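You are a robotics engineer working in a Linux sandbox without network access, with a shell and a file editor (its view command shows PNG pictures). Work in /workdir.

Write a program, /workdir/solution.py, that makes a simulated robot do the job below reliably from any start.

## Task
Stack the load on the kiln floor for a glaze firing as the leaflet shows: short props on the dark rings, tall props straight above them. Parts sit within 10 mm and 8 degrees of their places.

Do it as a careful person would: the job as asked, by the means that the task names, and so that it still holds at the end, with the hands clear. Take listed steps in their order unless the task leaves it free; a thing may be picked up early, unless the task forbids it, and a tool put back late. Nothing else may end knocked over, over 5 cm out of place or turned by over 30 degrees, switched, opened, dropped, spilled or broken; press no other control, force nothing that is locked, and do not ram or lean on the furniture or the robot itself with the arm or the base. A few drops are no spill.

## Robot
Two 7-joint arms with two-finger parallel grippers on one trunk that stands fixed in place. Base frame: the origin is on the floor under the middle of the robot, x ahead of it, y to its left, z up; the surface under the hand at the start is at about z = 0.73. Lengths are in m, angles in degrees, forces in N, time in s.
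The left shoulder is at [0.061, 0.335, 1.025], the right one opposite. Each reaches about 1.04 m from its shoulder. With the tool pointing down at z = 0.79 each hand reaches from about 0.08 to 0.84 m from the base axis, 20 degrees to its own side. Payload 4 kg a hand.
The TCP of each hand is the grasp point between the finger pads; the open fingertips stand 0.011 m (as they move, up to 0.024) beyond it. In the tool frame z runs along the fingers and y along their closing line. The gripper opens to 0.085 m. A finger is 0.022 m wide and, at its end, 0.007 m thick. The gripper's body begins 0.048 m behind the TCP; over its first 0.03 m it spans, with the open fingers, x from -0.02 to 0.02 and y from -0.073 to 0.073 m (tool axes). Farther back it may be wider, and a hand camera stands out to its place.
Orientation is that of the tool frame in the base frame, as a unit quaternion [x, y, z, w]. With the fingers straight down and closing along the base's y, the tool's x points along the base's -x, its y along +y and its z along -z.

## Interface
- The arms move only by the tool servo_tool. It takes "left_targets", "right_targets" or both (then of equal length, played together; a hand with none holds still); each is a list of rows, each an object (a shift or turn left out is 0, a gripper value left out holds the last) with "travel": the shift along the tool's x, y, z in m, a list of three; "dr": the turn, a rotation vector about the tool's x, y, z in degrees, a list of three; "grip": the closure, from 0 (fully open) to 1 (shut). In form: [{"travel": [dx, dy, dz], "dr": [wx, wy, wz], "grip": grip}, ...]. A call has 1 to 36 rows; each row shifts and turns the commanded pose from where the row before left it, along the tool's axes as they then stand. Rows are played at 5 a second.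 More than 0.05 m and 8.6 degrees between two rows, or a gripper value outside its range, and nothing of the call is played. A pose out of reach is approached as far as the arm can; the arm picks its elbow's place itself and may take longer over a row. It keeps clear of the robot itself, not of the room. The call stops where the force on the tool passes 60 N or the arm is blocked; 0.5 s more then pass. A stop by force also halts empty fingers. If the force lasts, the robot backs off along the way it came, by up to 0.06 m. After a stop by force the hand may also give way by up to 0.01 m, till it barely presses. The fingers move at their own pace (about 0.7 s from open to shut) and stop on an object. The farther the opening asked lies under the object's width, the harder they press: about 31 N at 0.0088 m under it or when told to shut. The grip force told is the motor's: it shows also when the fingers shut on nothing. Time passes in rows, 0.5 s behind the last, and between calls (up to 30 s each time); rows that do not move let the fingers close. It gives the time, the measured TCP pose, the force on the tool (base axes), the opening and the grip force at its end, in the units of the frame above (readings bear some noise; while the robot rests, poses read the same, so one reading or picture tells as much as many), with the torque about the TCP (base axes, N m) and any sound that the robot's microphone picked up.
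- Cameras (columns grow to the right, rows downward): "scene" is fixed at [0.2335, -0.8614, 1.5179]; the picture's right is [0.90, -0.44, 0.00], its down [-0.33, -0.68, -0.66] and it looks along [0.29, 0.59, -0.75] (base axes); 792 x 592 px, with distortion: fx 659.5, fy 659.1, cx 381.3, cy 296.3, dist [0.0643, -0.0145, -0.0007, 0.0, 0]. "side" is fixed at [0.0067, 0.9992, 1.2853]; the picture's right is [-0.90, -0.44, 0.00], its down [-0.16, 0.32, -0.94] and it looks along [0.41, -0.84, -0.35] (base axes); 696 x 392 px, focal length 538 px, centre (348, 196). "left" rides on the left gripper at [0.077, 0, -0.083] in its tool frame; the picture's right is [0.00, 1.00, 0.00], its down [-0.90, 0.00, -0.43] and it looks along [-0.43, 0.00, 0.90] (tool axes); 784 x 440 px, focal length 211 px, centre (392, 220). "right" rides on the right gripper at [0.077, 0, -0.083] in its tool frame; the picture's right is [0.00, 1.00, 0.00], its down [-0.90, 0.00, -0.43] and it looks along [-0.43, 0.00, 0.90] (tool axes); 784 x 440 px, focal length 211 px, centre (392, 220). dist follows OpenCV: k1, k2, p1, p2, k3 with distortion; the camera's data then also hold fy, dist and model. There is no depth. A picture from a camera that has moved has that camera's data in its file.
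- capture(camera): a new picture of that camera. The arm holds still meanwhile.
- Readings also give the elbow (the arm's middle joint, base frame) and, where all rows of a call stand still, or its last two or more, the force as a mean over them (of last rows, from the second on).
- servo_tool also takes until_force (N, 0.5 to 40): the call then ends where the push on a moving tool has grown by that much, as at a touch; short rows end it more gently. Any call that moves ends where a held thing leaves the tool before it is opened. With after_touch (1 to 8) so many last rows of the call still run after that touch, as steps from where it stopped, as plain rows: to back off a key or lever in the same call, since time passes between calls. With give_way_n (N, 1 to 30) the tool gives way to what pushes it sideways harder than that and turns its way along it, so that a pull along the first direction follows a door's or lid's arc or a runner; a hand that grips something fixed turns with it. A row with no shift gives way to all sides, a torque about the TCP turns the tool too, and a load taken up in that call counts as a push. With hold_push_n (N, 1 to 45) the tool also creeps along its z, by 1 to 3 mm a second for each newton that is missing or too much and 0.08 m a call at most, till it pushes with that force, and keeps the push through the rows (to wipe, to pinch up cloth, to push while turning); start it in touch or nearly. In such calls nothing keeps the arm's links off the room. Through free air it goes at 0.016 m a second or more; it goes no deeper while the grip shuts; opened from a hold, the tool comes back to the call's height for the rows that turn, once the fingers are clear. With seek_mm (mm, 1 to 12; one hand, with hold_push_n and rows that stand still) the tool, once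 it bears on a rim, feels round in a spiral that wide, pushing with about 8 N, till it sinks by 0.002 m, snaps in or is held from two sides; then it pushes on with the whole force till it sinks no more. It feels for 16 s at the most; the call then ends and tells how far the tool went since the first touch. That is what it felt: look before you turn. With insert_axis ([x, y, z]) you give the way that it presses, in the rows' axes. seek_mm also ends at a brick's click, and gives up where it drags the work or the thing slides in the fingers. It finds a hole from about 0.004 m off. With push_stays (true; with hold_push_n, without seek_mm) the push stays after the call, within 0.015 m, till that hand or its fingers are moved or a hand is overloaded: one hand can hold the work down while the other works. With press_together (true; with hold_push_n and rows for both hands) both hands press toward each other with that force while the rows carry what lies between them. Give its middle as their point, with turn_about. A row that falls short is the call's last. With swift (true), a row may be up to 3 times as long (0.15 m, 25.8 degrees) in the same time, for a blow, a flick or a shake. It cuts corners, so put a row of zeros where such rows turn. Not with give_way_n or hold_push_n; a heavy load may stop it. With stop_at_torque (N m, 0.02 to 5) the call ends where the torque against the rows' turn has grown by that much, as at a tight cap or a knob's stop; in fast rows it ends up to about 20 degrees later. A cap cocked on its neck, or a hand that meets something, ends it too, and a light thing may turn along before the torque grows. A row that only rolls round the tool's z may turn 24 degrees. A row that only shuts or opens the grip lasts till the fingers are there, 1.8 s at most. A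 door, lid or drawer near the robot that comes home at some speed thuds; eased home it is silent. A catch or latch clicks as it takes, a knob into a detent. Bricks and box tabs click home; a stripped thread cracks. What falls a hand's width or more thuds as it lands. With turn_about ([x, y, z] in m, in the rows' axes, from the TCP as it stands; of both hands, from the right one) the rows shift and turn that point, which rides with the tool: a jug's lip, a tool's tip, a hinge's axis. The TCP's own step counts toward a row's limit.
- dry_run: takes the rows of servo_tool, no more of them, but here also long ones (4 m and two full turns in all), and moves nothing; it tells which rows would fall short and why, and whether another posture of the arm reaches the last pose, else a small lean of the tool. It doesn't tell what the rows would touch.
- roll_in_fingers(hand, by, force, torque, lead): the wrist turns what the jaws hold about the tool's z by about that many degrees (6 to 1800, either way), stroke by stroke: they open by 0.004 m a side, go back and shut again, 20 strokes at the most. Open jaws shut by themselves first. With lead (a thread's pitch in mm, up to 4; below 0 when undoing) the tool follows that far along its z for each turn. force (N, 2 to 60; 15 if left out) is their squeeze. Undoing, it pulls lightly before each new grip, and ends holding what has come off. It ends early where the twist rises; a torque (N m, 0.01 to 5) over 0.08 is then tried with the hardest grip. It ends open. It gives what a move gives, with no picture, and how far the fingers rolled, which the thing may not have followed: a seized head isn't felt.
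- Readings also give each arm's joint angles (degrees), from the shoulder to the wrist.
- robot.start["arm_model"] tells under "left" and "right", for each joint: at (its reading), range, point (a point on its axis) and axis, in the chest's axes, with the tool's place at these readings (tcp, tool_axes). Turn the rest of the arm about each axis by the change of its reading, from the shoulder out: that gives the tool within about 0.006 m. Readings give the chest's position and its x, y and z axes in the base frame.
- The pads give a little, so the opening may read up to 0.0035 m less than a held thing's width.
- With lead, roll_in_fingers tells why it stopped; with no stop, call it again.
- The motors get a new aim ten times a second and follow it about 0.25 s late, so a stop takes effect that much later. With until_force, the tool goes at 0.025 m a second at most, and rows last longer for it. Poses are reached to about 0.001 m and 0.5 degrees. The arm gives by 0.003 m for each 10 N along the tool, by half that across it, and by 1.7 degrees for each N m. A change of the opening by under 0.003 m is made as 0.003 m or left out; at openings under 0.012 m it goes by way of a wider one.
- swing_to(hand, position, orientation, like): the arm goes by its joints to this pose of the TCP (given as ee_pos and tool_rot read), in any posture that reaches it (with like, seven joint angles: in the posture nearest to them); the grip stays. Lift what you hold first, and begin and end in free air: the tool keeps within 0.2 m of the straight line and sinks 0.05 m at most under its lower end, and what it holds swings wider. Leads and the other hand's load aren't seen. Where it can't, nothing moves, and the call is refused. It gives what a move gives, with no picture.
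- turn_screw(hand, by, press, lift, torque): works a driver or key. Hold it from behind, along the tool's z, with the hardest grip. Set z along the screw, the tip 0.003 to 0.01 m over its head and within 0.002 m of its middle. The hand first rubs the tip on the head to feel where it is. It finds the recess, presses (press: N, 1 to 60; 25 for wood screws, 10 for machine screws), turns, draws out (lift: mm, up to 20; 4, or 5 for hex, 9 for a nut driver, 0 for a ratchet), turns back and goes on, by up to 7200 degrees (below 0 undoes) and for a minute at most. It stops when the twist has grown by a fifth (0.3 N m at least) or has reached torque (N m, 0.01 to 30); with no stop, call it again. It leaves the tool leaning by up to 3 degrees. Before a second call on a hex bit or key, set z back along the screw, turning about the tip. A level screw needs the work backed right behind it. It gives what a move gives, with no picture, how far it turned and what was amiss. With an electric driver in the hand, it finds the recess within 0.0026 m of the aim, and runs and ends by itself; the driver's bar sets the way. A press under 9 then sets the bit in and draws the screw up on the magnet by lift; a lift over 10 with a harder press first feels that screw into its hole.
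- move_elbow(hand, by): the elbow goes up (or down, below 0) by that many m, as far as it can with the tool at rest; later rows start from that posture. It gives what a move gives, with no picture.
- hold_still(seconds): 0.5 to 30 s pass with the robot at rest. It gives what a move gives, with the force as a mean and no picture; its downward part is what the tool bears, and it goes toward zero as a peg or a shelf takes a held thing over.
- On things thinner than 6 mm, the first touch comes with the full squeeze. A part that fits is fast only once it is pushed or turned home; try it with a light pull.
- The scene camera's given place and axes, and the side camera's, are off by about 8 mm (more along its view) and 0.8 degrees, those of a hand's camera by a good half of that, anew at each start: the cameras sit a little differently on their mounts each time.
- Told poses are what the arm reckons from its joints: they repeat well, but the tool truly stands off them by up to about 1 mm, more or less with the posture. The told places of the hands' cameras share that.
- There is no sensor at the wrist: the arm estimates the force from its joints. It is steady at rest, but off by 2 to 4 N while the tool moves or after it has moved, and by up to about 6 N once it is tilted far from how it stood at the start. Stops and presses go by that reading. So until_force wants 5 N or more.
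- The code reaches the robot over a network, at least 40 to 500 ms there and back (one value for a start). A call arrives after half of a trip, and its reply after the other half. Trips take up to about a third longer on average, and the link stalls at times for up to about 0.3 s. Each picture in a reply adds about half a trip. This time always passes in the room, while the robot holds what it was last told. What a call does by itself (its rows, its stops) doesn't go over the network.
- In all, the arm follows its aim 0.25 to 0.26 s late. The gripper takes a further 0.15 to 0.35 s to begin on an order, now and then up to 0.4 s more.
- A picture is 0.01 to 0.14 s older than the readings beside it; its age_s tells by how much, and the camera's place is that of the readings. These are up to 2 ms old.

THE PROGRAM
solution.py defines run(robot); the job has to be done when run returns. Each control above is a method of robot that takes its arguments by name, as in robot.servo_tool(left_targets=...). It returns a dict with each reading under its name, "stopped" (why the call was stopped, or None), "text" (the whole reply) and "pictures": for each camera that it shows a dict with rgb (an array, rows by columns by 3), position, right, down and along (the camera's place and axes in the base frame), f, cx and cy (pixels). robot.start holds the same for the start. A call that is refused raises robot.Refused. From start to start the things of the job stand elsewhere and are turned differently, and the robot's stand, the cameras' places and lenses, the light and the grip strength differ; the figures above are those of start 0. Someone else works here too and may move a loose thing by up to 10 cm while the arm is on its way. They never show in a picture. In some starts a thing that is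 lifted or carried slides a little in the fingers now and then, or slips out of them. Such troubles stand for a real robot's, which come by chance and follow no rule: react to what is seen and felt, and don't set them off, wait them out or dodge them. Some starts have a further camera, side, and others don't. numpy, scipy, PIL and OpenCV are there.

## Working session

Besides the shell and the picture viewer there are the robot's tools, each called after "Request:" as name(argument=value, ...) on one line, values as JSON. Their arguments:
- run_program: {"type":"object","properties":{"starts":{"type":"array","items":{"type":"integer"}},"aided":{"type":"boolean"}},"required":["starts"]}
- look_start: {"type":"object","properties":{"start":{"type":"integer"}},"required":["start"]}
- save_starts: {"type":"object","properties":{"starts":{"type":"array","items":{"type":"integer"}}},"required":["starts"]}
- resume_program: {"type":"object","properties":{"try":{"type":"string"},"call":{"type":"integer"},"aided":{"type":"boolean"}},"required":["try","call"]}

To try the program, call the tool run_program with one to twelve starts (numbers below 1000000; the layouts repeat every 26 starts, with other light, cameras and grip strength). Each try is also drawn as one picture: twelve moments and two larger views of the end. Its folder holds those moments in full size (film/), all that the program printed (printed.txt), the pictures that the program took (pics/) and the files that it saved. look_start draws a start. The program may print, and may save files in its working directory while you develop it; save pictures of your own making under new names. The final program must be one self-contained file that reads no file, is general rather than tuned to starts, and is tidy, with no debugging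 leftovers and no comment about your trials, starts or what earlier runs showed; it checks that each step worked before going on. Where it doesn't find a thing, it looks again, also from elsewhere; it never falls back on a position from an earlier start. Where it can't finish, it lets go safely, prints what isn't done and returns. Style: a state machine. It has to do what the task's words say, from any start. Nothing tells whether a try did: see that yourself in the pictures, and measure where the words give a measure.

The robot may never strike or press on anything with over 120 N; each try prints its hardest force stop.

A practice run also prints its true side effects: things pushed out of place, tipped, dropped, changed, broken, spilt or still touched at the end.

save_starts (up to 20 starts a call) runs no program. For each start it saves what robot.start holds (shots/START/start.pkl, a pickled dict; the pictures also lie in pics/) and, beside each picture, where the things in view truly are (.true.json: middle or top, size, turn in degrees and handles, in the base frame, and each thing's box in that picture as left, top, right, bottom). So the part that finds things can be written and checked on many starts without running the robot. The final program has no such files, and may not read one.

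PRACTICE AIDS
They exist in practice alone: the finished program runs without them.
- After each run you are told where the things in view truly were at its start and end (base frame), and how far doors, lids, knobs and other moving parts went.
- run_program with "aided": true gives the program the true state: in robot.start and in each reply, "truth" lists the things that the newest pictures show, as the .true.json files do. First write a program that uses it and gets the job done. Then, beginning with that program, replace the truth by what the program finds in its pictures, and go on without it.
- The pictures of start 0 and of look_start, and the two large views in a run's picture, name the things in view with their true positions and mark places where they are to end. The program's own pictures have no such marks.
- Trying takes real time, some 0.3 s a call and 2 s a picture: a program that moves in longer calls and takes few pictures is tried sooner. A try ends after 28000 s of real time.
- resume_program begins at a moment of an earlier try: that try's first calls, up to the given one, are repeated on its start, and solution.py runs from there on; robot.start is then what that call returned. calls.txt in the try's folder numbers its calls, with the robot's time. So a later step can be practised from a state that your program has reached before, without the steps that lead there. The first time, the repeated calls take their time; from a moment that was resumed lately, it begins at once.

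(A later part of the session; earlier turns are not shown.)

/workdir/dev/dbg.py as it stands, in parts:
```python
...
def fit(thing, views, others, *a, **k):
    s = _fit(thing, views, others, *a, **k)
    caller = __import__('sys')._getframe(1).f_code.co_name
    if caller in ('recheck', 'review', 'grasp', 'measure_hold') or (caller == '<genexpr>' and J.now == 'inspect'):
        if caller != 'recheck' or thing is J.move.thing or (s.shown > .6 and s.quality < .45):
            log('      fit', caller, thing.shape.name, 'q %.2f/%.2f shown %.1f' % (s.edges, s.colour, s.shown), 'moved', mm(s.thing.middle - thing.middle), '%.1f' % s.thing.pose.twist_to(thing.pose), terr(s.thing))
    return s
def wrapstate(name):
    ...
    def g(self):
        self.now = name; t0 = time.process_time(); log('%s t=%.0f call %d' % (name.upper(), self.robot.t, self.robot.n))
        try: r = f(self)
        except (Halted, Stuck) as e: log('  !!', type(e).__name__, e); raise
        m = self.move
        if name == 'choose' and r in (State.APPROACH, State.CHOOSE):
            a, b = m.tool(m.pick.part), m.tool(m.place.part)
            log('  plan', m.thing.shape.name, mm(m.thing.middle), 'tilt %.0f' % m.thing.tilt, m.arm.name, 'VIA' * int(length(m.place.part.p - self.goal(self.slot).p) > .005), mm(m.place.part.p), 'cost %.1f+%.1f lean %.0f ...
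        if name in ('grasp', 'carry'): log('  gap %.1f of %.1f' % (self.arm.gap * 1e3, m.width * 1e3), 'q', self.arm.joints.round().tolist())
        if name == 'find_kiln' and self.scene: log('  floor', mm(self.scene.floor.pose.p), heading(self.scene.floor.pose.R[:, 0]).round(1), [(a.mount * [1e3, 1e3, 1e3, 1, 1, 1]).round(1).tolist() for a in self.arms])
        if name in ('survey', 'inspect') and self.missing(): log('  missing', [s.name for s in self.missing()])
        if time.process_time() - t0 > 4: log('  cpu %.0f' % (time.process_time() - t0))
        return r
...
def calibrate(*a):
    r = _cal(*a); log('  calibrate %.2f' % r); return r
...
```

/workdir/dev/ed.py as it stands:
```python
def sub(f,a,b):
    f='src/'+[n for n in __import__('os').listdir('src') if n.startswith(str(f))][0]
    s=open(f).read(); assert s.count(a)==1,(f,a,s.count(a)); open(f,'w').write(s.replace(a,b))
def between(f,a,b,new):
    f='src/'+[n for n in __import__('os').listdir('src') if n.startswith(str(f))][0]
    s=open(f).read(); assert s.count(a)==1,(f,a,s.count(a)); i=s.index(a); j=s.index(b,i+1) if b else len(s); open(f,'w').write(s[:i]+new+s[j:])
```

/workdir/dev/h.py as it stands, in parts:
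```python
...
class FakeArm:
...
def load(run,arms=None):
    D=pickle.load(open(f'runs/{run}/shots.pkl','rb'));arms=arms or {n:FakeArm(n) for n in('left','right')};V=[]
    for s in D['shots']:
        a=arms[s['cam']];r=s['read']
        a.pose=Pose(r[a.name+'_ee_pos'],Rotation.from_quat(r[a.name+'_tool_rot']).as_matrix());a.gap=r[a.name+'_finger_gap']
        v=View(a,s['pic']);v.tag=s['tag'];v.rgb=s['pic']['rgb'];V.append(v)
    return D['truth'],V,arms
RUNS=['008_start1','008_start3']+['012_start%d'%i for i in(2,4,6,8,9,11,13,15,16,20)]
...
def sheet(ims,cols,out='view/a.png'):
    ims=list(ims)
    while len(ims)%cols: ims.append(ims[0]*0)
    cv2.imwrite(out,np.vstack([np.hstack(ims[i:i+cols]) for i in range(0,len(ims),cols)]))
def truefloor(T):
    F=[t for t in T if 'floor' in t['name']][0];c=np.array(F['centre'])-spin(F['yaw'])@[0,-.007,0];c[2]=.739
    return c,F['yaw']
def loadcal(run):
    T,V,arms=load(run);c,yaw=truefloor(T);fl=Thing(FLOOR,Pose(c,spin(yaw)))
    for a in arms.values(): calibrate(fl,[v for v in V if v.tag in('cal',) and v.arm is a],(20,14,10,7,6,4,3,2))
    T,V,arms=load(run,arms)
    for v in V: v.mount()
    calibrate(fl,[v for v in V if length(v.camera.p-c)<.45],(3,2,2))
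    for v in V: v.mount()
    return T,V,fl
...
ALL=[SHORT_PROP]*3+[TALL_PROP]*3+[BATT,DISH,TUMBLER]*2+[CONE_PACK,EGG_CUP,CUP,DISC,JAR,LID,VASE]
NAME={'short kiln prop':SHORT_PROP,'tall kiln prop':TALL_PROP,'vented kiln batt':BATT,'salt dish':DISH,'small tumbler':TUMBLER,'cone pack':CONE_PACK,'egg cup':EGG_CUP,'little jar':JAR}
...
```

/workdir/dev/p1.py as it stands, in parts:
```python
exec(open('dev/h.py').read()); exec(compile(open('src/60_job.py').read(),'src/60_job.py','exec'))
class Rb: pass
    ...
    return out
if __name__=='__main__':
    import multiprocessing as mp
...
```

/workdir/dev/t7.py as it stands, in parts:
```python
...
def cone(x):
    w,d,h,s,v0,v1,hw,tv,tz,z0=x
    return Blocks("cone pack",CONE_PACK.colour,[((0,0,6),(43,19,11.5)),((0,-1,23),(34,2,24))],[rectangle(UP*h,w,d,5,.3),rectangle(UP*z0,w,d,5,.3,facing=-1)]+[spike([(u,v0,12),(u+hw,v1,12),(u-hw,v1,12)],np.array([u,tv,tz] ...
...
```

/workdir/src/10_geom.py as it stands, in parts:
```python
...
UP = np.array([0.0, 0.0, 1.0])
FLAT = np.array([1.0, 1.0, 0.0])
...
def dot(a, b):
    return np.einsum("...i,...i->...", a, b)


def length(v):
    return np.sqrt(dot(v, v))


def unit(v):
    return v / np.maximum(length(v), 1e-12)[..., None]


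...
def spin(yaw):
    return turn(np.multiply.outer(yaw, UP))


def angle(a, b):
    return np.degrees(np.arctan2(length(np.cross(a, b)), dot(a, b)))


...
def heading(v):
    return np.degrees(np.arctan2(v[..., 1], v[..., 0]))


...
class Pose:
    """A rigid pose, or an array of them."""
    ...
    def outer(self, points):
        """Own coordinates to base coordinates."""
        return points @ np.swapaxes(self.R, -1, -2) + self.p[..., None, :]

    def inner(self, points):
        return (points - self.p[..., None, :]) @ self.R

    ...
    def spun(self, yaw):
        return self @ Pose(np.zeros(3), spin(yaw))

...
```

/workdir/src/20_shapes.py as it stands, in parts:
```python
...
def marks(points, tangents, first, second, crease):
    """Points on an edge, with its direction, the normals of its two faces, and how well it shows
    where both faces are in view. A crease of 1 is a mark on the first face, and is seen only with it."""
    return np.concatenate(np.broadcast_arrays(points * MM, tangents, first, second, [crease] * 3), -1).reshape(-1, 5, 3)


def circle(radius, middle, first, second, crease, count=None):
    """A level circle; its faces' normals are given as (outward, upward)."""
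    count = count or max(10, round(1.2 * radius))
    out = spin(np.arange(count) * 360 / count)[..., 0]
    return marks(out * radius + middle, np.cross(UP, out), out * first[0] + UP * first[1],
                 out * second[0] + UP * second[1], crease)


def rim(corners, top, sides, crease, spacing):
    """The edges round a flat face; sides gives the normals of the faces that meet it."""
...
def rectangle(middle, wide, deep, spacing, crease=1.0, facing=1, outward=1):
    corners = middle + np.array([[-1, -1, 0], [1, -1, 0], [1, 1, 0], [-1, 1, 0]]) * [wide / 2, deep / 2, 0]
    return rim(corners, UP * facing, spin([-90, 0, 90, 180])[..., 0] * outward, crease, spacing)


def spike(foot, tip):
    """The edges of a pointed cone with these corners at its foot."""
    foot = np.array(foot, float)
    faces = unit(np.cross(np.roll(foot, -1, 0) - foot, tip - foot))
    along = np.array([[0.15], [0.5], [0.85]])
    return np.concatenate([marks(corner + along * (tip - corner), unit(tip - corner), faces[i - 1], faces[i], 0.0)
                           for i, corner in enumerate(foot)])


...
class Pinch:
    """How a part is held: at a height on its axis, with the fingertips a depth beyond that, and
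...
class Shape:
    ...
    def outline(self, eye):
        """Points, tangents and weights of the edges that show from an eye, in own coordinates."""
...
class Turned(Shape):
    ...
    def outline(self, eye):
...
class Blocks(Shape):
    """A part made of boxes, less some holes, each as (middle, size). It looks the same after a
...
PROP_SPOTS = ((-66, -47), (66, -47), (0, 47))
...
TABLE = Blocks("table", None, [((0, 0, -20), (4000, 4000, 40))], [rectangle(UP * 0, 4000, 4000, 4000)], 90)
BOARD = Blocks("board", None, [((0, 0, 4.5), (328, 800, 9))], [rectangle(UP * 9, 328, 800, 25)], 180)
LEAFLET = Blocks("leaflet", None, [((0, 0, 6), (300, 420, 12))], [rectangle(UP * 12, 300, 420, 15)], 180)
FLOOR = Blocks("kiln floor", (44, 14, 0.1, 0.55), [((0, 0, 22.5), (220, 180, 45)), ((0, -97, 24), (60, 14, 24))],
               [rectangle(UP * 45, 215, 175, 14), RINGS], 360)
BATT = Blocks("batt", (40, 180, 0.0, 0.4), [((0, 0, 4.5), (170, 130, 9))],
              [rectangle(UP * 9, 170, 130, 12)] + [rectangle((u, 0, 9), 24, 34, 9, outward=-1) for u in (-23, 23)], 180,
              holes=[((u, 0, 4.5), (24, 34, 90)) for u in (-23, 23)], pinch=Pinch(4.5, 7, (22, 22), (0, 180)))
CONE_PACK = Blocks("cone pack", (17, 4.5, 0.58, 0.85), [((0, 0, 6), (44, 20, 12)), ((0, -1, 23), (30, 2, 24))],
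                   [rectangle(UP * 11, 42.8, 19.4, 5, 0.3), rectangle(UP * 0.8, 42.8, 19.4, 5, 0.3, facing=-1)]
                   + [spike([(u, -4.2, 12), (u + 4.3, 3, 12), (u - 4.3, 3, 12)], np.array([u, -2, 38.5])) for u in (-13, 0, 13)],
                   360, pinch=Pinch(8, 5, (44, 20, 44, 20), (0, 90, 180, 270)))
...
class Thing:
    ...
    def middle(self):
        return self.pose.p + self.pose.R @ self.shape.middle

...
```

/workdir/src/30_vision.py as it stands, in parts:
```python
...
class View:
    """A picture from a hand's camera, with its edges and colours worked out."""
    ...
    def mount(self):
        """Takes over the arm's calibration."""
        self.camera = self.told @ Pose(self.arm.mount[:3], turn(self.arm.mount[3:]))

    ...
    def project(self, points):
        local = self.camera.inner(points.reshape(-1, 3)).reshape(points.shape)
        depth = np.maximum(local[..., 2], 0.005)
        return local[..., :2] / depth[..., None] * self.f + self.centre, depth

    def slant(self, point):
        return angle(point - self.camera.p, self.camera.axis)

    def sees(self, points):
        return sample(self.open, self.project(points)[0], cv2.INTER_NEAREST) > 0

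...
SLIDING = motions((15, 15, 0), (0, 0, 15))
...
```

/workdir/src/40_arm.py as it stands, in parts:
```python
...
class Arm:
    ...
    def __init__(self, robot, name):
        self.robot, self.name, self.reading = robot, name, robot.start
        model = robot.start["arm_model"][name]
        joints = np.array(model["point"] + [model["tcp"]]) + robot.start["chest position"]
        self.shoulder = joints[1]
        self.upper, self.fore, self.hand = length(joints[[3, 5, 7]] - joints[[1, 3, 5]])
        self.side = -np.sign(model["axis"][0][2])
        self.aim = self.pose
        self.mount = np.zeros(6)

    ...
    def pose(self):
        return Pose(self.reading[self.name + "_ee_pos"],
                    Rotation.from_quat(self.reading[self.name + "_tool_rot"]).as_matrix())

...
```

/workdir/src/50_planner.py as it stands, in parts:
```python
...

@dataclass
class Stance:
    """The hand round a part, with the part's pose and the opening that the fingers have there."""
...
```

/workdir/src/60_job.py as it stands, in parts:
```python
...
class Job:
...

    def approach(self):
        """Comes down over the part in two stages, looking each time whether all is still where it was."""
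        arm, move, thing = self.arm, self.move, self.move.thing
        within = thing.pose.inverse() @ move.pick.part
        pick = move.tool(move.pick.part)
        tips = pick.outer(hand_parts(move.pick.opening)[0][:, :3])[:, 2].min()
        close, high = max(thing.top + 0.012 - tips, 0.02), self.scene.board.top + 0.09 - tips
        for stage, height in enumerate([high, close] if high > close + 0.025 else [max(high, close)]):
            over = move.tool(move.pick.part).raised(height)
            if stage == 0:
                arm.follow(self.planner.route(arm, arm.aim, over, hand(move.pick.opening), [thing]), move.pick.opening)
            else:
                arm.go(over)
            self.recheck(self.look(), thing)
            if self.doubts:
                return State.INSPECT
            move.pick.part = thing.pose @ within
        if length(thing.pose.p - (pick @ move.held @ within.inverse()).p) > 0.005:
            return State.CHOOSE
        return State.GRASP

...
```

```bash
cd /workdir; grep -v "^    pic" runs/013_start0/log.txt | cut -c1-210 | head -150
```

```text
MAKE_ROOM t=0 call 0
FIND_KILN t=17 call 5
  calibrate 0.09
  calibrate 0.09
  calibrate 0.30
  floor [571.3,-100.7,739.5] -89.9 [[2.5, 2.4, 3.5, -0.0, 0.2, -0.2], [1.9, -1.5, 5.8, -0.2, -0.5, -0.0]]
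SURVEY t=72 call 25
  cpu 16
INSPECT t=119 call 51
      fit review lid q 0.80/1.00 shown 2.7 moved [0.4,-0.6,-0.5] 2.9 
      fit review jar q 0.74/1.00 shown 2.8 moved [0.6,-0.0,-0.7] 8.5  err[1.2,-0.2,-0.2] tilt 1/0
      fit review cone pack q 0.72/0.67 shown 2.9 moved [-0.1,-0.1,-0.1] 2.3  err[0.5,-0.7,0.9] tilt 2/0 dyaw -0.0
      fit <genexpr> cone pack q 0.68/0.66 shown 2.9 moved [0.0,0.0,0.0] 0.0  err[0.3,-0.3,1.0] tilt 0/0 dyaw -0.2
      fit <genexpr> cone pack q 0.65/0.67 shown 2.9 moved [-0.2,-0.0,0.0] 0.0  err[0.2,-0.4,1.0] tilt 0/0 dyaw 179.8
INSPECT t=149 call 57
CHOOSE t=149 call 57
  plan short prop [599.9,43.1,760.5] tilt 0 left  [524.2,-34.8,786.0] cost 0.4+0.3 lean 0/0 open 24/24 ease 47/49
APPROACH t=149 call 59
      fit recheck short prop q 0.77/0.88 shown 1.0 moved [-0.8,-1.1,0.0] 2.7  err[0.1,-0.9,0.5] tilt 0/0
      fit recheck short prop q 0.76/0.90 shown 1.0 moved [0.1,-0.7,0.0] 0.8  err[0.2,-1.6,0.5] tilt 0/0
GRASP t=156 call 63
      fit grasp short prop q 0.67/0.90 shown 0.9 moved [-0.1,-0.3,0.0] 0.0  err[0.1,-1.9,0.5] tilt 0/0
  gap 25.5 of 26.0 q [13.0, 61.0, -35.0, 66.0, 35.0, 62.0, 42.0]
CARRY t=162 call 66
  gap 25.5 of 26.0 q [30.0, 50.0, -17.0, 70.0, 15.0, 63.0, -48.0]
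SET_DOWN t=167 call 67
      fit measure_hold short prop q 0.64/0.88 shown 0.5 moved [-0.6,-0.1,1.1] 2.0  err[2.4,-0.0,1.9] tilt 2/0
CHECK t=171 call 70
      fit recheck short prop q 0.74/0.92 shown 1.0 moved [-0.9,-0.5,0.0] 0.0  err[1.3,-0.2,0.5] tilt 0/0
INSPECT t=173 call 72
CHOOSE t=173 call 72
  plan short prop [500.6,277.0,760.5] tilt 0 left  [524.4,-166.8,786.0] cost 0.6+1.0 lean 0/0 open 24/24 ease 24/26
APPROACH t=173 call 74
      fit recheck short prop q 0.84/0.94 shown 1.0 moved [-0.6,1.6,0.0] 1.5  err[-0.1,1.6,0.5] tilt 0/0
      fit recheck short prop q 0.73/0.93 shown 1.0 moved [-0.2,-0.0,0.0] 1.0  err[-0.3,1.6,0.5] tilt 0/0
GRASP t=181 call 78
      fit grasp short prop q 0.66/0.92 shown 1.0 moved [-0.2,1.0,0.0] 0.3  err[-0.5,2.6,0.5] tilt 0/0
  gap 25.5 of 26.0 q [14.0, 40.0, 11.0, 107.0, -13.0, 35.0, -112.0]
CARRY t=187 call 81
  gap 25.5 of 26.0 q [43.0, 63.0, -14.0, 40.0, 12.0, 78.0, -52.0]
SET_DOWN t=193 call 82
      fit measure_hold short prop q 0.58/0.85 shown 0.6 moved [-0.5,-0.2,1.3] 2.2  err[3.6,-0.0,2.4] tilt 2/0
CHECK t=197 call 85
      fit recheck short prop q 0.76/0.92 shown 1.0 moved [-1.2,0.1,0.0] 0.1  err[2.1,-0.7,0.5] tilt 0/0
INSPECT t=199 call 87
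CHOOSE t=199 call 87
  plan short prop [595.2,281.0,760.5] tilt 0 left  [618.3,-100.6,786.0] cost 0.9+1.0 lean 15/15 open 24/24 ease 47/37
APPROACH t=199 call 89
      fit recheck short prop q 0.75/0.98 shown 1.0 moved [0.1,-1.3,0.0] 0.5  err[0.3,-1.3,0.5] tilt 0/0
      fit recheck short prop q 0.75/0.97 shown 1.0 moved [0.1,-0.6,0.0] 0.1  err[0.4,-2.0,0.5] tilt 0/0
GRASP t=208 call 93
      fit grasp short prop q 0.70/0.96 shown 1.0 moved [0.1,0.2,0.0] 0.0  err[0.5,-1.7,0.5] tilt 0/0
  gap 25.5 of 26.0 q [1.0, 55.0, -24.0, 78.0, 37.0, 63.0, 39.0]
CARRY t=214 call 96
  gap 25.5 of 26.0 q [26.0, 63.0, -45.0, 55.0, 55.0, 69.0, 113.0]
SET_DOWN t=220 call 97
      fit measure_hold short prop q 0.70/1.00 shown 0.6 moved [0.6,-0.0,-2.2] 1.9  err[-1.0,0.5,-0.4] tilt 2/1
CHECK t=224 call 100
      fit recheck short prop q 0.65/1.00 shown 1.0 moved [-2.3,-0.3,0.0] 0.5  err[-2.0,0.0,0.5] tilt 0/0
INSPECT t=225 call 102
CHOOSE t=225 call 102
INSPECT t=225 call 102
      fit review short prop q 0.75/0.98 shown 3.0 moved [-1.2,-0.6,-1.6] 9.7  err[1.0,-1.2,-1.1] tilt 2/0
      fit review short prop q 0.70/0.96 shown 2.6 moved [-0.5,0.2,-2.6] 9.2  err[0.8,-0.0,-2.1] tilt 4/0
      fit review short prop q 0.74/0.99 shown 3.0 moved [2.3,0.6,-1.9] 7.3  err[0.3,0.6,-1.4] tilt 4/0
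INSPECT t=242 call 108
CHOOSE t=242 call 108
  plan cone pack [390.3,90.7,757.0] tilt 0 right  [529.3,-100.7,786.0] cost 2.7+1.0 lean 0/0 open 24/24 ease 35/39
APPROACH t=252 call 112
      fit recheck cone pack q 0.64/0.58 shown 1.0 moved [-0.4,-1.4,0.0] 0.4  err[-0.0,-1.8,1.0] tilt 0/0 dyaw 0.1
      fit recheck cone pack q 0.69/0.58 shown 1.0 moved [0.9,0.8,0.0] 0.5  err[0.9,-1.0,1.0] tilt 0/0 dyaw -0.4
GRASP t=265 call 117
      fit grasp cone pack q 0.66/0.60 shown 1.0 moved [-0.2,-0.3,0.0] 0.7  err[0.7,-1.3,1.0] tilt 0/0 dyaw 0.3
  gap 20.0 of 20.0 q [57.0, 49.0, 10.0, 87.0, -10.0, 45.0, -20.0]
CARRY t=271 call 120
  gap 20.0 of 20.0 q [22.0, 42.0, -7.0, 87.0, 6.0, 51.0, 60.0]
SET_DOWN t=275 call 121
      fit measure_hold cone pack q 0.54/0.39 shown 0.7 moved [-0.1,-0.4,0.4] 0.4  err[-0.3,-0.1,0.9] tilt 0/0 dyaw 0.2
CHECK t=279 call 124
      fit recheck cone pack q 0.63/0.58 shown 1.0 moved [0.6,-0.5,0.0] 0.2  err[-0.1,-1.2,1.0] tilt 0/0 dyaw 0.3
INSPECT t=281 call 126
CHOOSE t=281 call 126
  plan salt dish [486.4,192.9,752.4] tilt 0 right  [599.2,-42.7,786.0] cost 0.6+0.3 lean 0/0 open 24/24 ease 30/51
APPROACH t=281 call 128
      fit recheck salt dish q 0.82/0.92 shown 1.0 moved [-0.6,-0.9,0.0] 2.2  err[-0.1,-1.0,0.4] tilt 0/0
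      fit recheck salt dish q 0.77/0.95 shown 1.0 moved [0.3,0.5,0.0] 0.1  err[0.1,-0.5,0.4] tilt 0/0
GRASP t=289 call 132
      fit grasp salt dish q 0.76/0.92 shown 1.0 moved [0.1,0.1,0.0] 0.2  err[0.3,-0.4,0.4] tilt 0/0
  gap 42.0 of 44.0 q [49.0, 66.0, -5.0, 46.0, 5.0, 68.0, 34.0]
CARRY t=295 call 135
  gap 42.0 of 44.0 q [20.0, 52.0, -16.0, 65.0, 14.0, 64.0, 98.0]
SET_DOWN t=299 call 136
      fit measure_hold salt dish q 0.75/0.85 shown 0.7 moved [-0.7,-0.3,-0.2] 0.8  err[-0.7,-1.0,0.1] tilt 1/1
CHECK t=303 call 139
      fit recheck salt dish q 0.83/0.92 shown 1.0 moved [-0.7,-0.3,0.0] 0.1  err[-0.5,-0.9,0.4] tilt 0/0
INSPECT t=305 call 141
CHOOSE t=305 call 141
  plan salt dish [416.1,294.8,752.4] tilt 0 right  [599.4,-158.7,786.0] cost 1.0+1.1 lean 15/15 open 24/24 ease 38/47
APPROACH t=305 call 143
      fit recheck salt dish q 0.85/1.00 shown 1.0 moved [-0.0,-1.5,0.0] 1.0  err[0.1,-1.7,0.4] tilt 0/0
      fit recheck salt dish q 0.82/0.95 shown 1.0 moved [0.5,0.5,0.0] 0.5  err[0.6,-1.2,0.4] tilt 0/0
GRASP t=314 call 147
      fit grasp salt dish q 0.78/0.91 shown 1.0 moved [0.1,0.1,0.0] 0.1  err[0.7,-1.1,0.4] tilt 0/0
  gap 43.5 of 44.0 q [68.0, 62.0, 12.0, 58.0, -5.0, 48.0, -25.0]
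CARRY t=319 call 150
  gap 43.5 of 44.0 q [-2.0, 49.0, -21.0, 76.0, 1.0, 57.0, 92.0]
SET_DOWN t=326 call 151
      fit measure_hold salt dish q 0.76/1.00 shown 0.8 moved [-0.0,-0.1,0.5] 1.2  err[-0.2,-0.4,1.7] tilt 1/0
CHECK t=330 call 154
      fit recheck salt dish q 0.75/1.00 shown 1.0 moved [0.5,-0.1,0.0] 0.5  err[-0.1,-0.7,0.4] tilt 0/0
INSPECT t=332 call 156
CHOOSE t=332 call 156
INSPECT t=332 call 156
      fit review salt dish q 0.77/1.00 shown 3.0 moved [1.2,0.3,-0.9] 5.0  err[0.7,-0.6,-0.5] tilt 2/0
      fit review short prop q 0.82/0.95 shown 3.0 moved [-0.3,-0.9,-1.4] 2.7  err[0.5,-2.2,-0.9] tilt 3/0
      fit review short prop q 0.82/0.94 shown 3.0 moved [-0.8,-0.9,-1.3] 1.6  err[-0.5,-1.1,-0.8] tilt 1/0
      fit review salt dish q 0.75/0.92 shown 3.0 moved [0.3,-1.4,-1.0] 7.6  err[0.2,-2.1,-0.5] tilt 1/0
      fit review short prop q 0.75/0.92 shown 2.9 moved [-0.3,-0.2,-1.8] 12.9  err[0.3,-0.5,-1.2] tilt 4/0
      fit review cone pack q 0.72/0.67 shown 2.7 moved [0.2,-0.7,-0.2] 1.4  err[0.1,-1.9,0.8] tilt 1/0 dyaw 0.1
      fit <genexpr> cone pack q 0.70/0.68 shown 2.6 moved [0.0,-0.0,0.0] 0.0  err[-0.0,-1.7,1.0] tilt 0/0 dyaw 0.0
      fit <genexpr> cone pack q 0.73/0.66 shown 2.8 moved [0.1,0.1,0.0] 0.1  err[0.1,-1.7,1.0] tilt 0/0 dyaw -179.9
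INSPECT t=344 call 162
CHOOSE t=344 call 162
  plan cone pack [530.1,-101.7,802.0] tilt 0 right  [529.3,-100.7,786.0] cost 2.7+1.0 lean 0/0 open 24/24 ease 39/39
APPROACH t=344 call 164
      fit recheck cone pack q 0.67/0.60 shown 1.0 moved [-0.6,-1.4,0.0] 0.2  err[-0.5,-3.0,1.0] tilt 0/0 dyaw -179.6
GRASP t=351 call 166
      fit grasp cone pack q 0.53/0.62 shown 1.0 moved [-0.3,-0.2,0.0] 0.6  err[-0.8,-3.2,1.0] tilt 0/0 dyaw 179.7
  gap 20.0 of 20.0 q [44.0, 46.0, 30.0, 90.0, -28.0, 52.0, -93.0]
CARRY t=356 call 169
  gap 20.0 of 20.0 q [17.0, 43.0, -15.0, 87.0, 13.0, 52.0, 54.0]
SET_DOWN t=363 call 170
      fit measure_hold cone pack q 0.30/0.47 shown 0.7 moved [0.4,0.0,-0.3] 3.9  err[0.1,2.6,0.2] tilt 4/0 dyaw 179.7
  !! Halted the cone pack has turned in the fingers
RECOVER t=363 call 171
      fit measure_hold cone pack q 0.39/0.32 shown 0.5 moved [-0.0,-0.3,-0.1] 1.3  err[0.1,3.9,-3.6] tilt 31/0 dyaw 179.6
CARRY t=365 call 173
  gap 20.0 of 20.0 q [18.0, 73.0, -45.0, 64.0, -5.0, 47.0, 91.0]
SET_DOWN t=371 call 174
      fit measure_hold cone pack q 0.49/0.67 shown 0.5 moved [-0.1,-0.4,3.0] 0.7  err[-4.7,7.4,-0.6] tilt 1/46 dyaw 179.3
    call 176 servo_tool stopped: stopped in row 3 (right hand): the force on the tool changed by as much as was asked; the commanded pose now lies on the row's line, as far along as the tool got | ["right joint
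  !! Halted stopped in row 3 (right hand): the force on the tool changed by as much as was asked; the commanded pose now lies on the row's line, as far along as the tool got
RECOVER t=373 call 176
      fit measure_hold cone pack q 0.45/0.58 shown 0.5 moved [-0.1,0.1,0.6] 0.4  err[-4.0,7.3,-0.4] tilt 1/46 dyaw 179.4
CARRY t=374 call 178
  gap 20.0 of 20.0 q [20.0, 64.0, -41.0, 72.0, 3.0, 53.0, 92.0]
SET_DOWN t=378 call 179
      fit measure_hold cone pack q 0.48/0.69 shown 0.6 moved [0.1,-0.1,-0.2] 1.7  err[-5.2,4.4,-11.6] tilt 2/33 dyaw 179.8
CHECK t=382 call 182
      fit recheck cone pack q 0.60/0.84 shown 1.0 moved [-1.3,0.6,0.0] 0.4  err[3.6,-4.1,1.0] tilt 0/0 dyaw -179.6
```

```bash
cd /workdir && ls runs/013_start0/pics | head -5; cat >> dev/h.py <<'EOF'
SHAPES={s.name:s for s in ALL+[TABLE,BOARD,FLOOR,LEAFLET]}
class Run:
    def __init__(s,run):
        s.dir=glob.glob(f'runs/{run}*')[0];s.S=pickle.load(open(s.dir+'/shots.pkl','rb'));s.files=sorted(f for f in glob.glob(s.dir+'/pics/*.png') if not os.path.basename(f).startswith('000_'));s.arms={n:FakeArm(n) for n in('left','right')}
        for x in s.S: s.arms[x['cam']].mount=x['mount']
    def rgb(s,i): return cv2.imread(s.files[i])[:,:,::-1].copy()
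    def view(s,i):
        x=s.S[i];a=s.arms[x['cam']];a.pose=Pose(*x['tool']);a.gap=x['gap'];rgb=s.rgb(i);v=View(a,dict(x['pic'],rgb=rgb));v.rgb=rgb;v.i=i;v.truth=x['truth'];v.state=x['state'];return v
    def things(s,i): return [Thing(SHAPES[n],Pose(p,R)) for n,p,R in s.S[i]['things']]
def truething(q):
    sh=NAME[q['name']];return Thing(sh,Pose(np.array(q['centre'])-UP*(sh.height/2 if sh is not CONE_PACK else .017),spin(float(q['yaw']))))
EOF
cat > dev/c3.py <<'EOF'
exec(open('dev/h.py').read())
R=Run('013');print(len(R.files),len(R.S),R.files[:2])
ims=[]
for i,x in enumerate(R.S[:75]):
    c=[q for q in x['truth'] if 'cone' in q['name']]
    if not c or c[0]['tilt']>3: continue
    t=truething(c[0]);d=length(np.array(x['pic']['position'])-t.middle)
    if d>.22: continue
    v=R.view(i)
    if v.slant(t.middle)>35 or not v.sees(t.middle[None])[0]: continue
    u=np.int32(v.project(t.middle[None])[0][0]);h=int(211*.034/d)
    im=np.pad(v.rgb,((h,h),(h,h),(0,0)))[u[1]:u[1]+2*h,u[0]:u[0]+2*h,::-1];im=cv2.resize(np.uint8(255*(im/255)**.7),(320,320),interpolation=cv2.INTER_CUBIC)
    e=t.pose.inner(v.camera.p[None])[0];cv2.putText(im,f'{i} az {heading(e):.0f} el {angle(e,UP):.0f}',(2,14),0,.5,(0,255,0));ims.append(im)
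print(c,len(ims));sheet(ims[:20],5)
EOF
OMP_NUM_THREADS=1 python3 dev/c3.py
```

```text
000_left.json
000_left.png
000_right.json
000_right.png
000_scene.json
194 194 ['runs/013_start0/pics/010_left.png', 'runs/013_start0/pics/013_left.png']
[{'name': 'cone pack', 'centre': [0.391, 0.175, 0.756], 'size': [0.044, 0.02, 0.035], 'yaw': -45.0, 'tilt': 0, 'foot_top_z': [0.739, 0.774]}] 25
```

View /workdir/view/a.png

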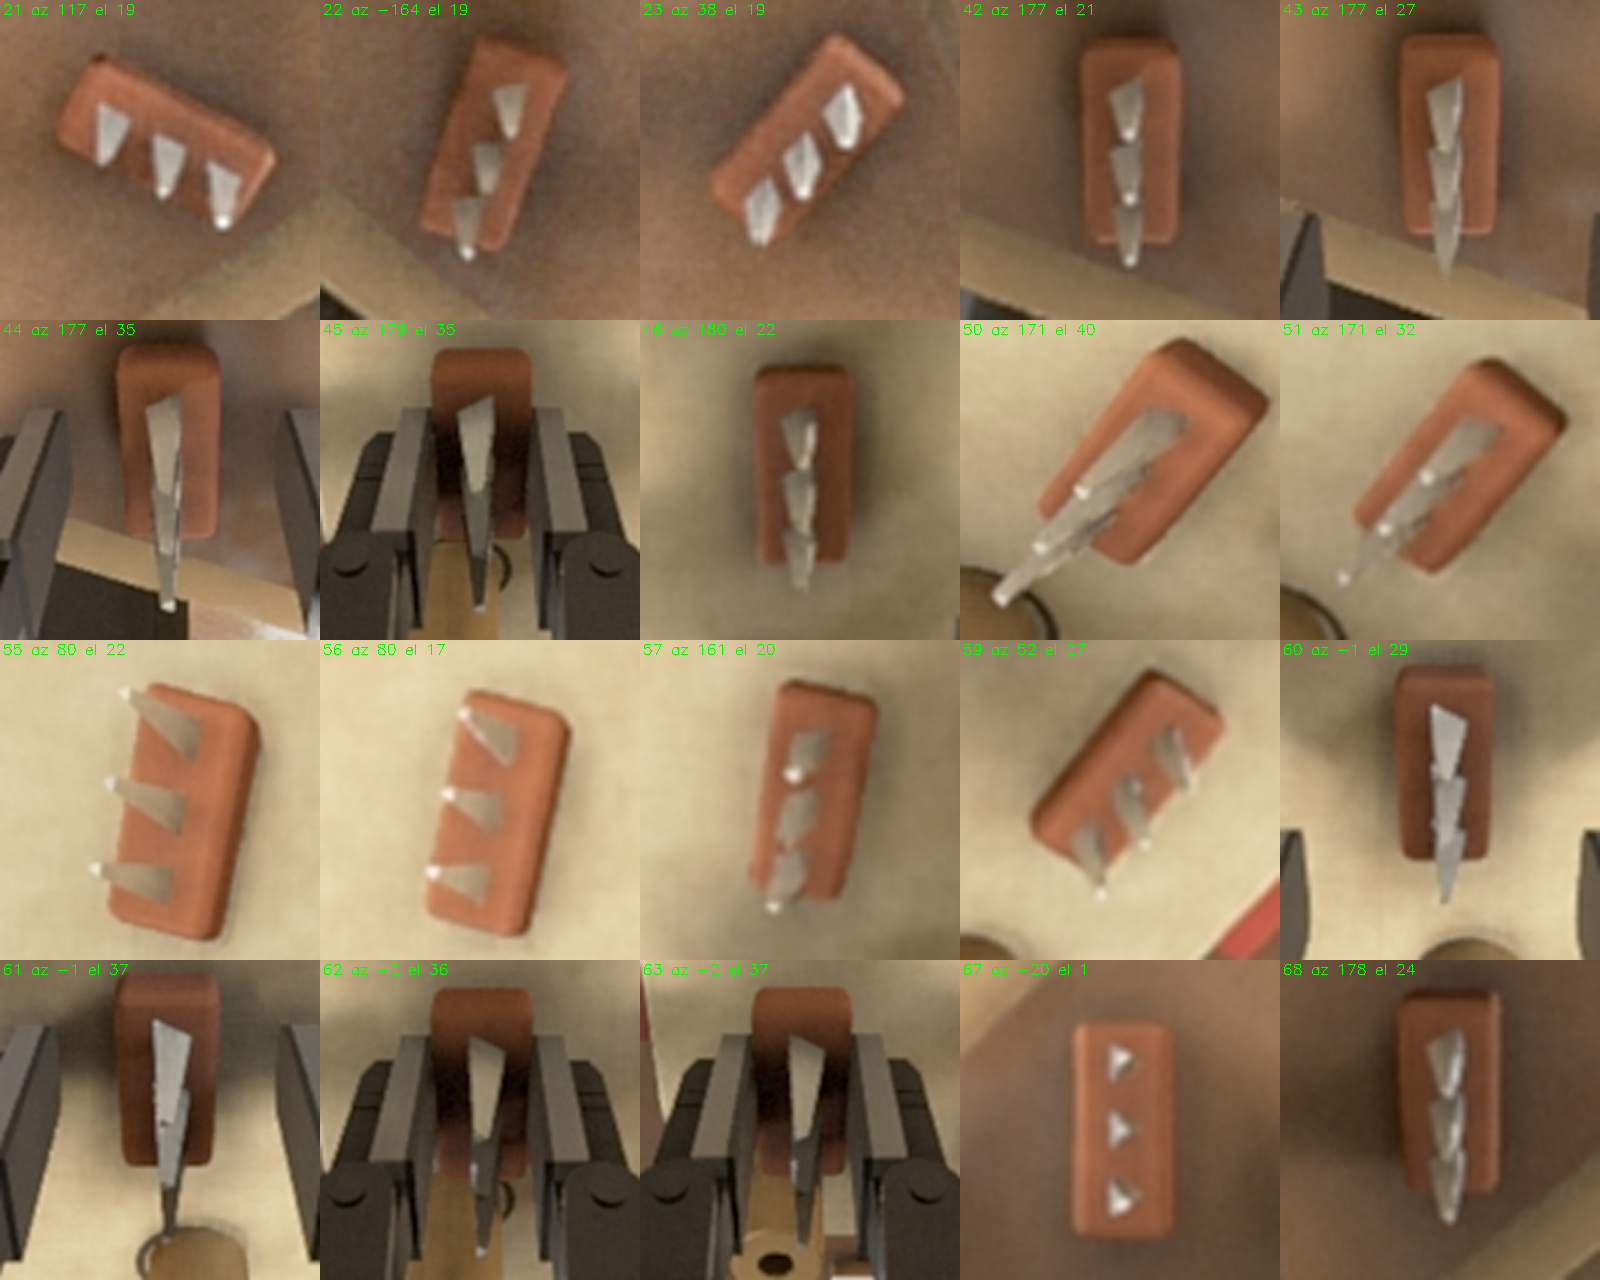

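```bash
cd /workdir && python3 - <<'EOF'
exec(open('dev/ed.py').read())
between(20,'def spike(foot, tip):','@dataclass\nclass Pinch','''def cone(middle, radius, top_radius, height):
    """The edges of a blunt three-sided cone, with a corner toward -y."""
    out = spin([-90, 30, 150])[..., 0]
    foot, runs = middle + radius * out, UP * height - (radius - top_radius) * out
    faces = unit(np.cross(np.roll(foot, -1, 0) - foot, runs))
    along = np.array([[0.1], [0.3], [0.55], [0.85]])
    edges = [marks(foot[i] + along * runs[i], unit(runs[i]), faces[i - 1], faces[i], 0.0) for i in range(3)]
    return np.concatenate(edges + [rim(foot, UP, faces, 0.9, radius / 1.6)])


''')
sub(20,'[spike([(u, -4.2, 12), (u + 4.3, 3, 12), (u - 4.3, 3, 12)], np.array([u, -2, 38.5])) for u in (-13, 0, 13)]','[cone((u, 0, 12), 4.8, 1.6, 23) for u in (-13, 0, 13)]')
EOF
cat > dev/c4.py <<'EOF'
exec(open('dev/h.py').read())
def mk(x,only=False):
    w,d,h,s,R,r,H,z0,zb,cr=x
    base=[rectangle(UP*h,w,d,5,.3),rectangle(UP*z0,w,d,5,.3,facing=-1)]
    return Blocks("cone pack",CONE_PACK.colour,[((0,0,zb/2-.3),(43,19,zb-.6))]+[((u,0,20),(2,2,24)) for u in(-s,0,s)],base*(not only)+[cone((u,0,zb),R,r,H-zb) for u in(-s,0,s)],360)
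G=[]
def add(V,q):
    t=truething(q);N=[v for v in V if length(v.camera.p-t.middle)<.24 and v.slant(t.middle)<30 and v.sees(t.middle[None])[0]]
    for v in N: G.append([v,Pose(t.pose.p*FLAT+UP*(q['foot_top_z'][0]+.0004),t.pose.R)])
R=Run('013')
for i in(21,22,23,42,43,44,46,50,55,56,57,59,60,61,67,68): v=R.view(i);add([v],[q for q in v.truth if 'cone' in q['name']][0])
n0=len(G)
for run in RUNS[2:]:
    T,V,fl=loadcal(run);add([v for v in V if v.tag=='near'],[q for q in T if 'cone' in q['name']][0]);del V
print(n0,len(G))
def score(x,upd=False,flip=0.):
    s=mk(x);s.colour=None;Q=[]
    for g in G:
        f=fit(Thing(s,g[1].spun(flip)),[g[0]],[],SLIDING,(5,3,2,1.5) if upd else (2,1.5));Q.append(f.edges)
        if upd and not flip: g[1]=f.thing.pose
    return np.array(Q)
x=np.array([42.8,19.4,11,13,4.8,1.6,35,.8,12,0.]);score(x,True);best=score(x).mean();print(best)
for step in(1,.5,.3):
    for i in range(9):
        for sg in(1,-1):
            while True:
                y=x.copy();y[i]+=sg*step*(.5 if i in(3,4,5) else 1);q=score(y).mean()
                if q>best+.001: best,x=q,y
                else: break
    score(x,True);best=score(x).mean();print(x.round(2).tolist(),best,flush=True)
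a,b=score(x,True),score(x,True,180.)
for g,p,q in zip(G,a,b):
    e=g[1].inner(g[0].camera.p[None])[0];print(f'az {heading(e):.0f} el {angle(e,UP):.0f} d {length(e):.2f} {p:.2f} {p-q:+.3f}',end=' | ')
EOF
OMP_NUM_THREADS=1 python3 dev/c4.py
```

```text
14 34
0.6400639744365714
[42.8, 19.4, 11.0, 13.0, 4.8, 1.6, 35.0, 1.8, 12.0, 0.0] 0.6431162893629208
[42.8, 19.4, 11.0, 13.0, 4.55, 1.6, 35.0, 1.8, 12.5, 0.0] 0.6447739730779224
[42.8, 19.4, 11.0, 13.15, 4.55, 1.6, 35.0, 1.8, 12.5, 0.0] 0.646086067445805
az 117 el 19 d 0.22 0.64 +0.190 | az -163 el 19 d 0.22 0.70 +0.134 | az 38 el 19 d 0.22 0.65 +0.223 | az 178 el 21 d 0.20 0.66 +0.098 | az 178 el 27 d 0.16 0.66 +0.171 | az 178 el 35 d 0.13 0.56 +0.128 | az 179 el 23 d 0.19 0.62 +0.055 | az 81 el 17 d 0.21 0.64 +0.115 | az 161 el 21 d 0.22 0.62 +0.118 | az 52 el 27 d 0.23 0.60 +0.076 | az -1 el 28 d 0.16 0.68 +0.206 | az -1 el 36 d 0.13 0.64 +0.199 | az -23 el 1 d 0.22 0.78 +0.106 | az 178 el 23 d 0.20 0.63 +0.086 | az -90 el 22 d 0.23 0.59 +0.107 | az 9 el 21 d 0.23 0.57 +0.113 | az -55 el 20 d 0.23 0.64 +0.133 | az 42 el 21 d 0.23 0.63 +0.176 | az 127 el 20 d 0.22 0.67 +0.148 | az -134 el 20 d 0.22 0.62 +0.114 | az -64 el 20 d 0.22 0.67 +0.103 | az 36 el 19 d 0.22 0.68 +0.128 | az 29 el 21 d 0.22 0.68 +0.199 | az 129 el 20 d 0.22 0.73 +0.175 | az 17 el 21 d 0.23 0.63 +0.106 | az 116 el 21 d 0.23 0.66 +0.130 | az -104 el 21 d 0.23 0.48 +0.061 | az 163 el 21 d 0.23 0.57 +0.113 | az 19 el 20 d 0.21 0.65 +0.123 | az 121 el 19 d 0.21 0.65 +0.163 | az -163 el 20 d 0.23 0.71 +0.232 | az -63 el 20 d 0.23 0.67 +0.084 | az 139 el 21 d 0.23 0.66 +0.105 | az -121 el 21 d 0.23 0.69 +0.108 | 
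```

```bash
cd /workdir && python3 - <<'EOF'
exec(open('dev/ed.py').read())
between(20,'CONE_PACK = Blocks(','TAN = ','''CONE_PACK = Blocks("cone pack", (17, 4.5, 0.58, 0.85), [((0, 0, 6), (43, 19, 12))] + [((u, 0, 23.5), (1, 1, 23)) for u in (-13, 0, 13)],
                   [rectangle(UP * 11, 42.8, 19.4, 5, 0.3), rectangle(UP * 1.5, 42.8, 19.4, 5, 0.3, facing=-1)]
                   + [cone((u, 0, 12.3), 4.6, 1.6, 22.7) for u in (-13.1, 0, 13.1)],
                   360, pinch=Pinch(8, 5, (44, 20, 44, 20), (0, 90, 180, 270)))
''')
EOF
cat > dev/k1.py <<'EOF'
exec(open('dev/h.py').read())
# mount from true upright parts, and ring model from that
def truemount(V,arm,iters=(4,3,2,2)):
    for w in iters:
        A=[];B=[];W=[]
        for v in V:
            v.mount();T=[truething(q) for q in v.truth if q['name'] in NAME and q['tilt']<1 and 'cone' not in q['name']]
            for t in T:
                if length(t.middle-v.camera.p)>.32 or v.slant(t.middle)>45: continue
                if t.shape is BATT: continue
                p,tg,wt,sh=v.outline(t,[o for o in T if o is not t])
                if sh<.6: continue
                p=t.pose.outer(p);g,off,sure=v.edges(p,tg@t.pose.R.T,w)
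                A.append(-np.c_[g@v.told.R,np.radians(np.cross(p-v.camera.p,g))@v.told.R]);B.append(off);W.append(sure*wt)
        A,B,W=map(np.concatenate,(A,B,W));st=np.zeros(6)
        for k in range(4):
            w2=W/(1+((B-A@st)/1.)**2);st=np.linalg.solve(A.T*w2@A,A.T*w2@B)
        arm.mount=arm.mount+st
    return np.median(np.abs(B))
f=lambda m:(m*[1e3,1e3,1e3,1,1,1]).round(2).tolist()
if __name__=='__main__':
  R=Run(sys.argv[1])
  for n,a in R.arms.items():
    idx=[i for i,x in enumerate(R.S) if x['cam']==n and x['state'] in('find_kiln','survey','approach','grasp','check','inspect')][:70]
    V=[R.view(i) for i in idx];print(n,len(V),f(a.mount));m0=a.mount
    print('true',truemount(V,a),f(a.mount));mt=a.mount
    c,yaw=truefloor(V[0].truth);fl=Thing(FLOOR,Pose(c,spin(float(yaw))))
    for v in V: v.mount()
    C=[v for v in V if v.state=='find_kiln']
    for spot in PROP_SPOTS:
        ring=circle(13,(*spot,45),(0,1),(0,1),1.0,20);P=fl.pose.outer(ring[:,0]);Tn=ring[:,1]@fl.pose.R.T;A=[];B=[]
        for v in C:
            g,off,sure=v.edges(P,Tn,3,True);ok=(sure>.5)&v.sees(P);A.append(np.c_[g@fl.pose.R,dot(g,unit(P-P.mean(0)))][ok]);B.append(off[ok])
        print(spot,(np.linalg.lstsq(np.vstack(A),np.concatenate(B),rcond=None)[0]*1e3).round(2))
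    for name,S in(('cal',C),('cal+sur',[v for v in V if v.state in('find_kiln','survey') and length(v.camera.p-c)<.45]),('cal+close',[v for v in V if v.state in('find_kiln',) or (v.i<27 and length(v.camera.p-c)<.35)])):
        a.mount=m0;[v.mount() for v in V];fl=Thing(FLOOR,Pose(c,spin(float(yaw))));r=calibrate(fl,S,(4,3,2,2));print(name,len(S),round(r,2),f(a.mount),((fl.pose.p-c)*1e3).round(1))
EOF
OMP_NUM_THREADS=1 python3 dev/k1.py 013
```

```text
left 49 [2.48, 2.45, 3.48, -0.04, 0.17, -0.16]
true 0.47005760205315633 [2.57, 4.82, 4.74, 0.47, 0.11, -0.02]
(-66, -47) [ 0.04  1.62  0.59 -0.16]
(66, -47) [-0.12  1.6   0.59 -0.13]
(0, 47) [-0.04  1.49  0.74 -0.17]
cal 5 0.08 [3.14, 3.69, 4.63, 0.3, -0.06, 0.08] [ 1.5  0.  -0. ]
cal+sur 9 0.09 [2.76, 3.63, 4.55, 0.27, 0.06, -0.04] [1.5 0.  0.1]
cal+close 13 0.14 [2.86, 3.56, 4.79, 0.26, 0.04, -0.07] [1.5 0.1 0.3]
right 70 [1.87, -1.52, 5.84, -0.19, -0.45, -0.0]
true 0.8757063670934385 [1.14, -0.35, 6.53, 0.09, -0.52, -0.09]
(-66, -47) [ 1.54  0.92  0.23 -0.17]
(66, -47) [ 1.01  1.47  1.26 -0.22]
(0, 47) [ 1.16  1.15  0.94 -0.2 ]
cal 4 0.08 [1.04, 0.02, 5.75, 0.09, -0.25, -0.02] [ 1.2 -1.3  1. ]
cal+sur 8 0.07 [1.49, 0.21, 5.8, 0.13, -0.35, -0.01] [ 1.2 -1.4  1. ]
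cal+close 6 0.08 [1.28, 0.1, 5.73, 0.1, -0.32, 0.02] [ 1.2 -1.3  1. ]
```

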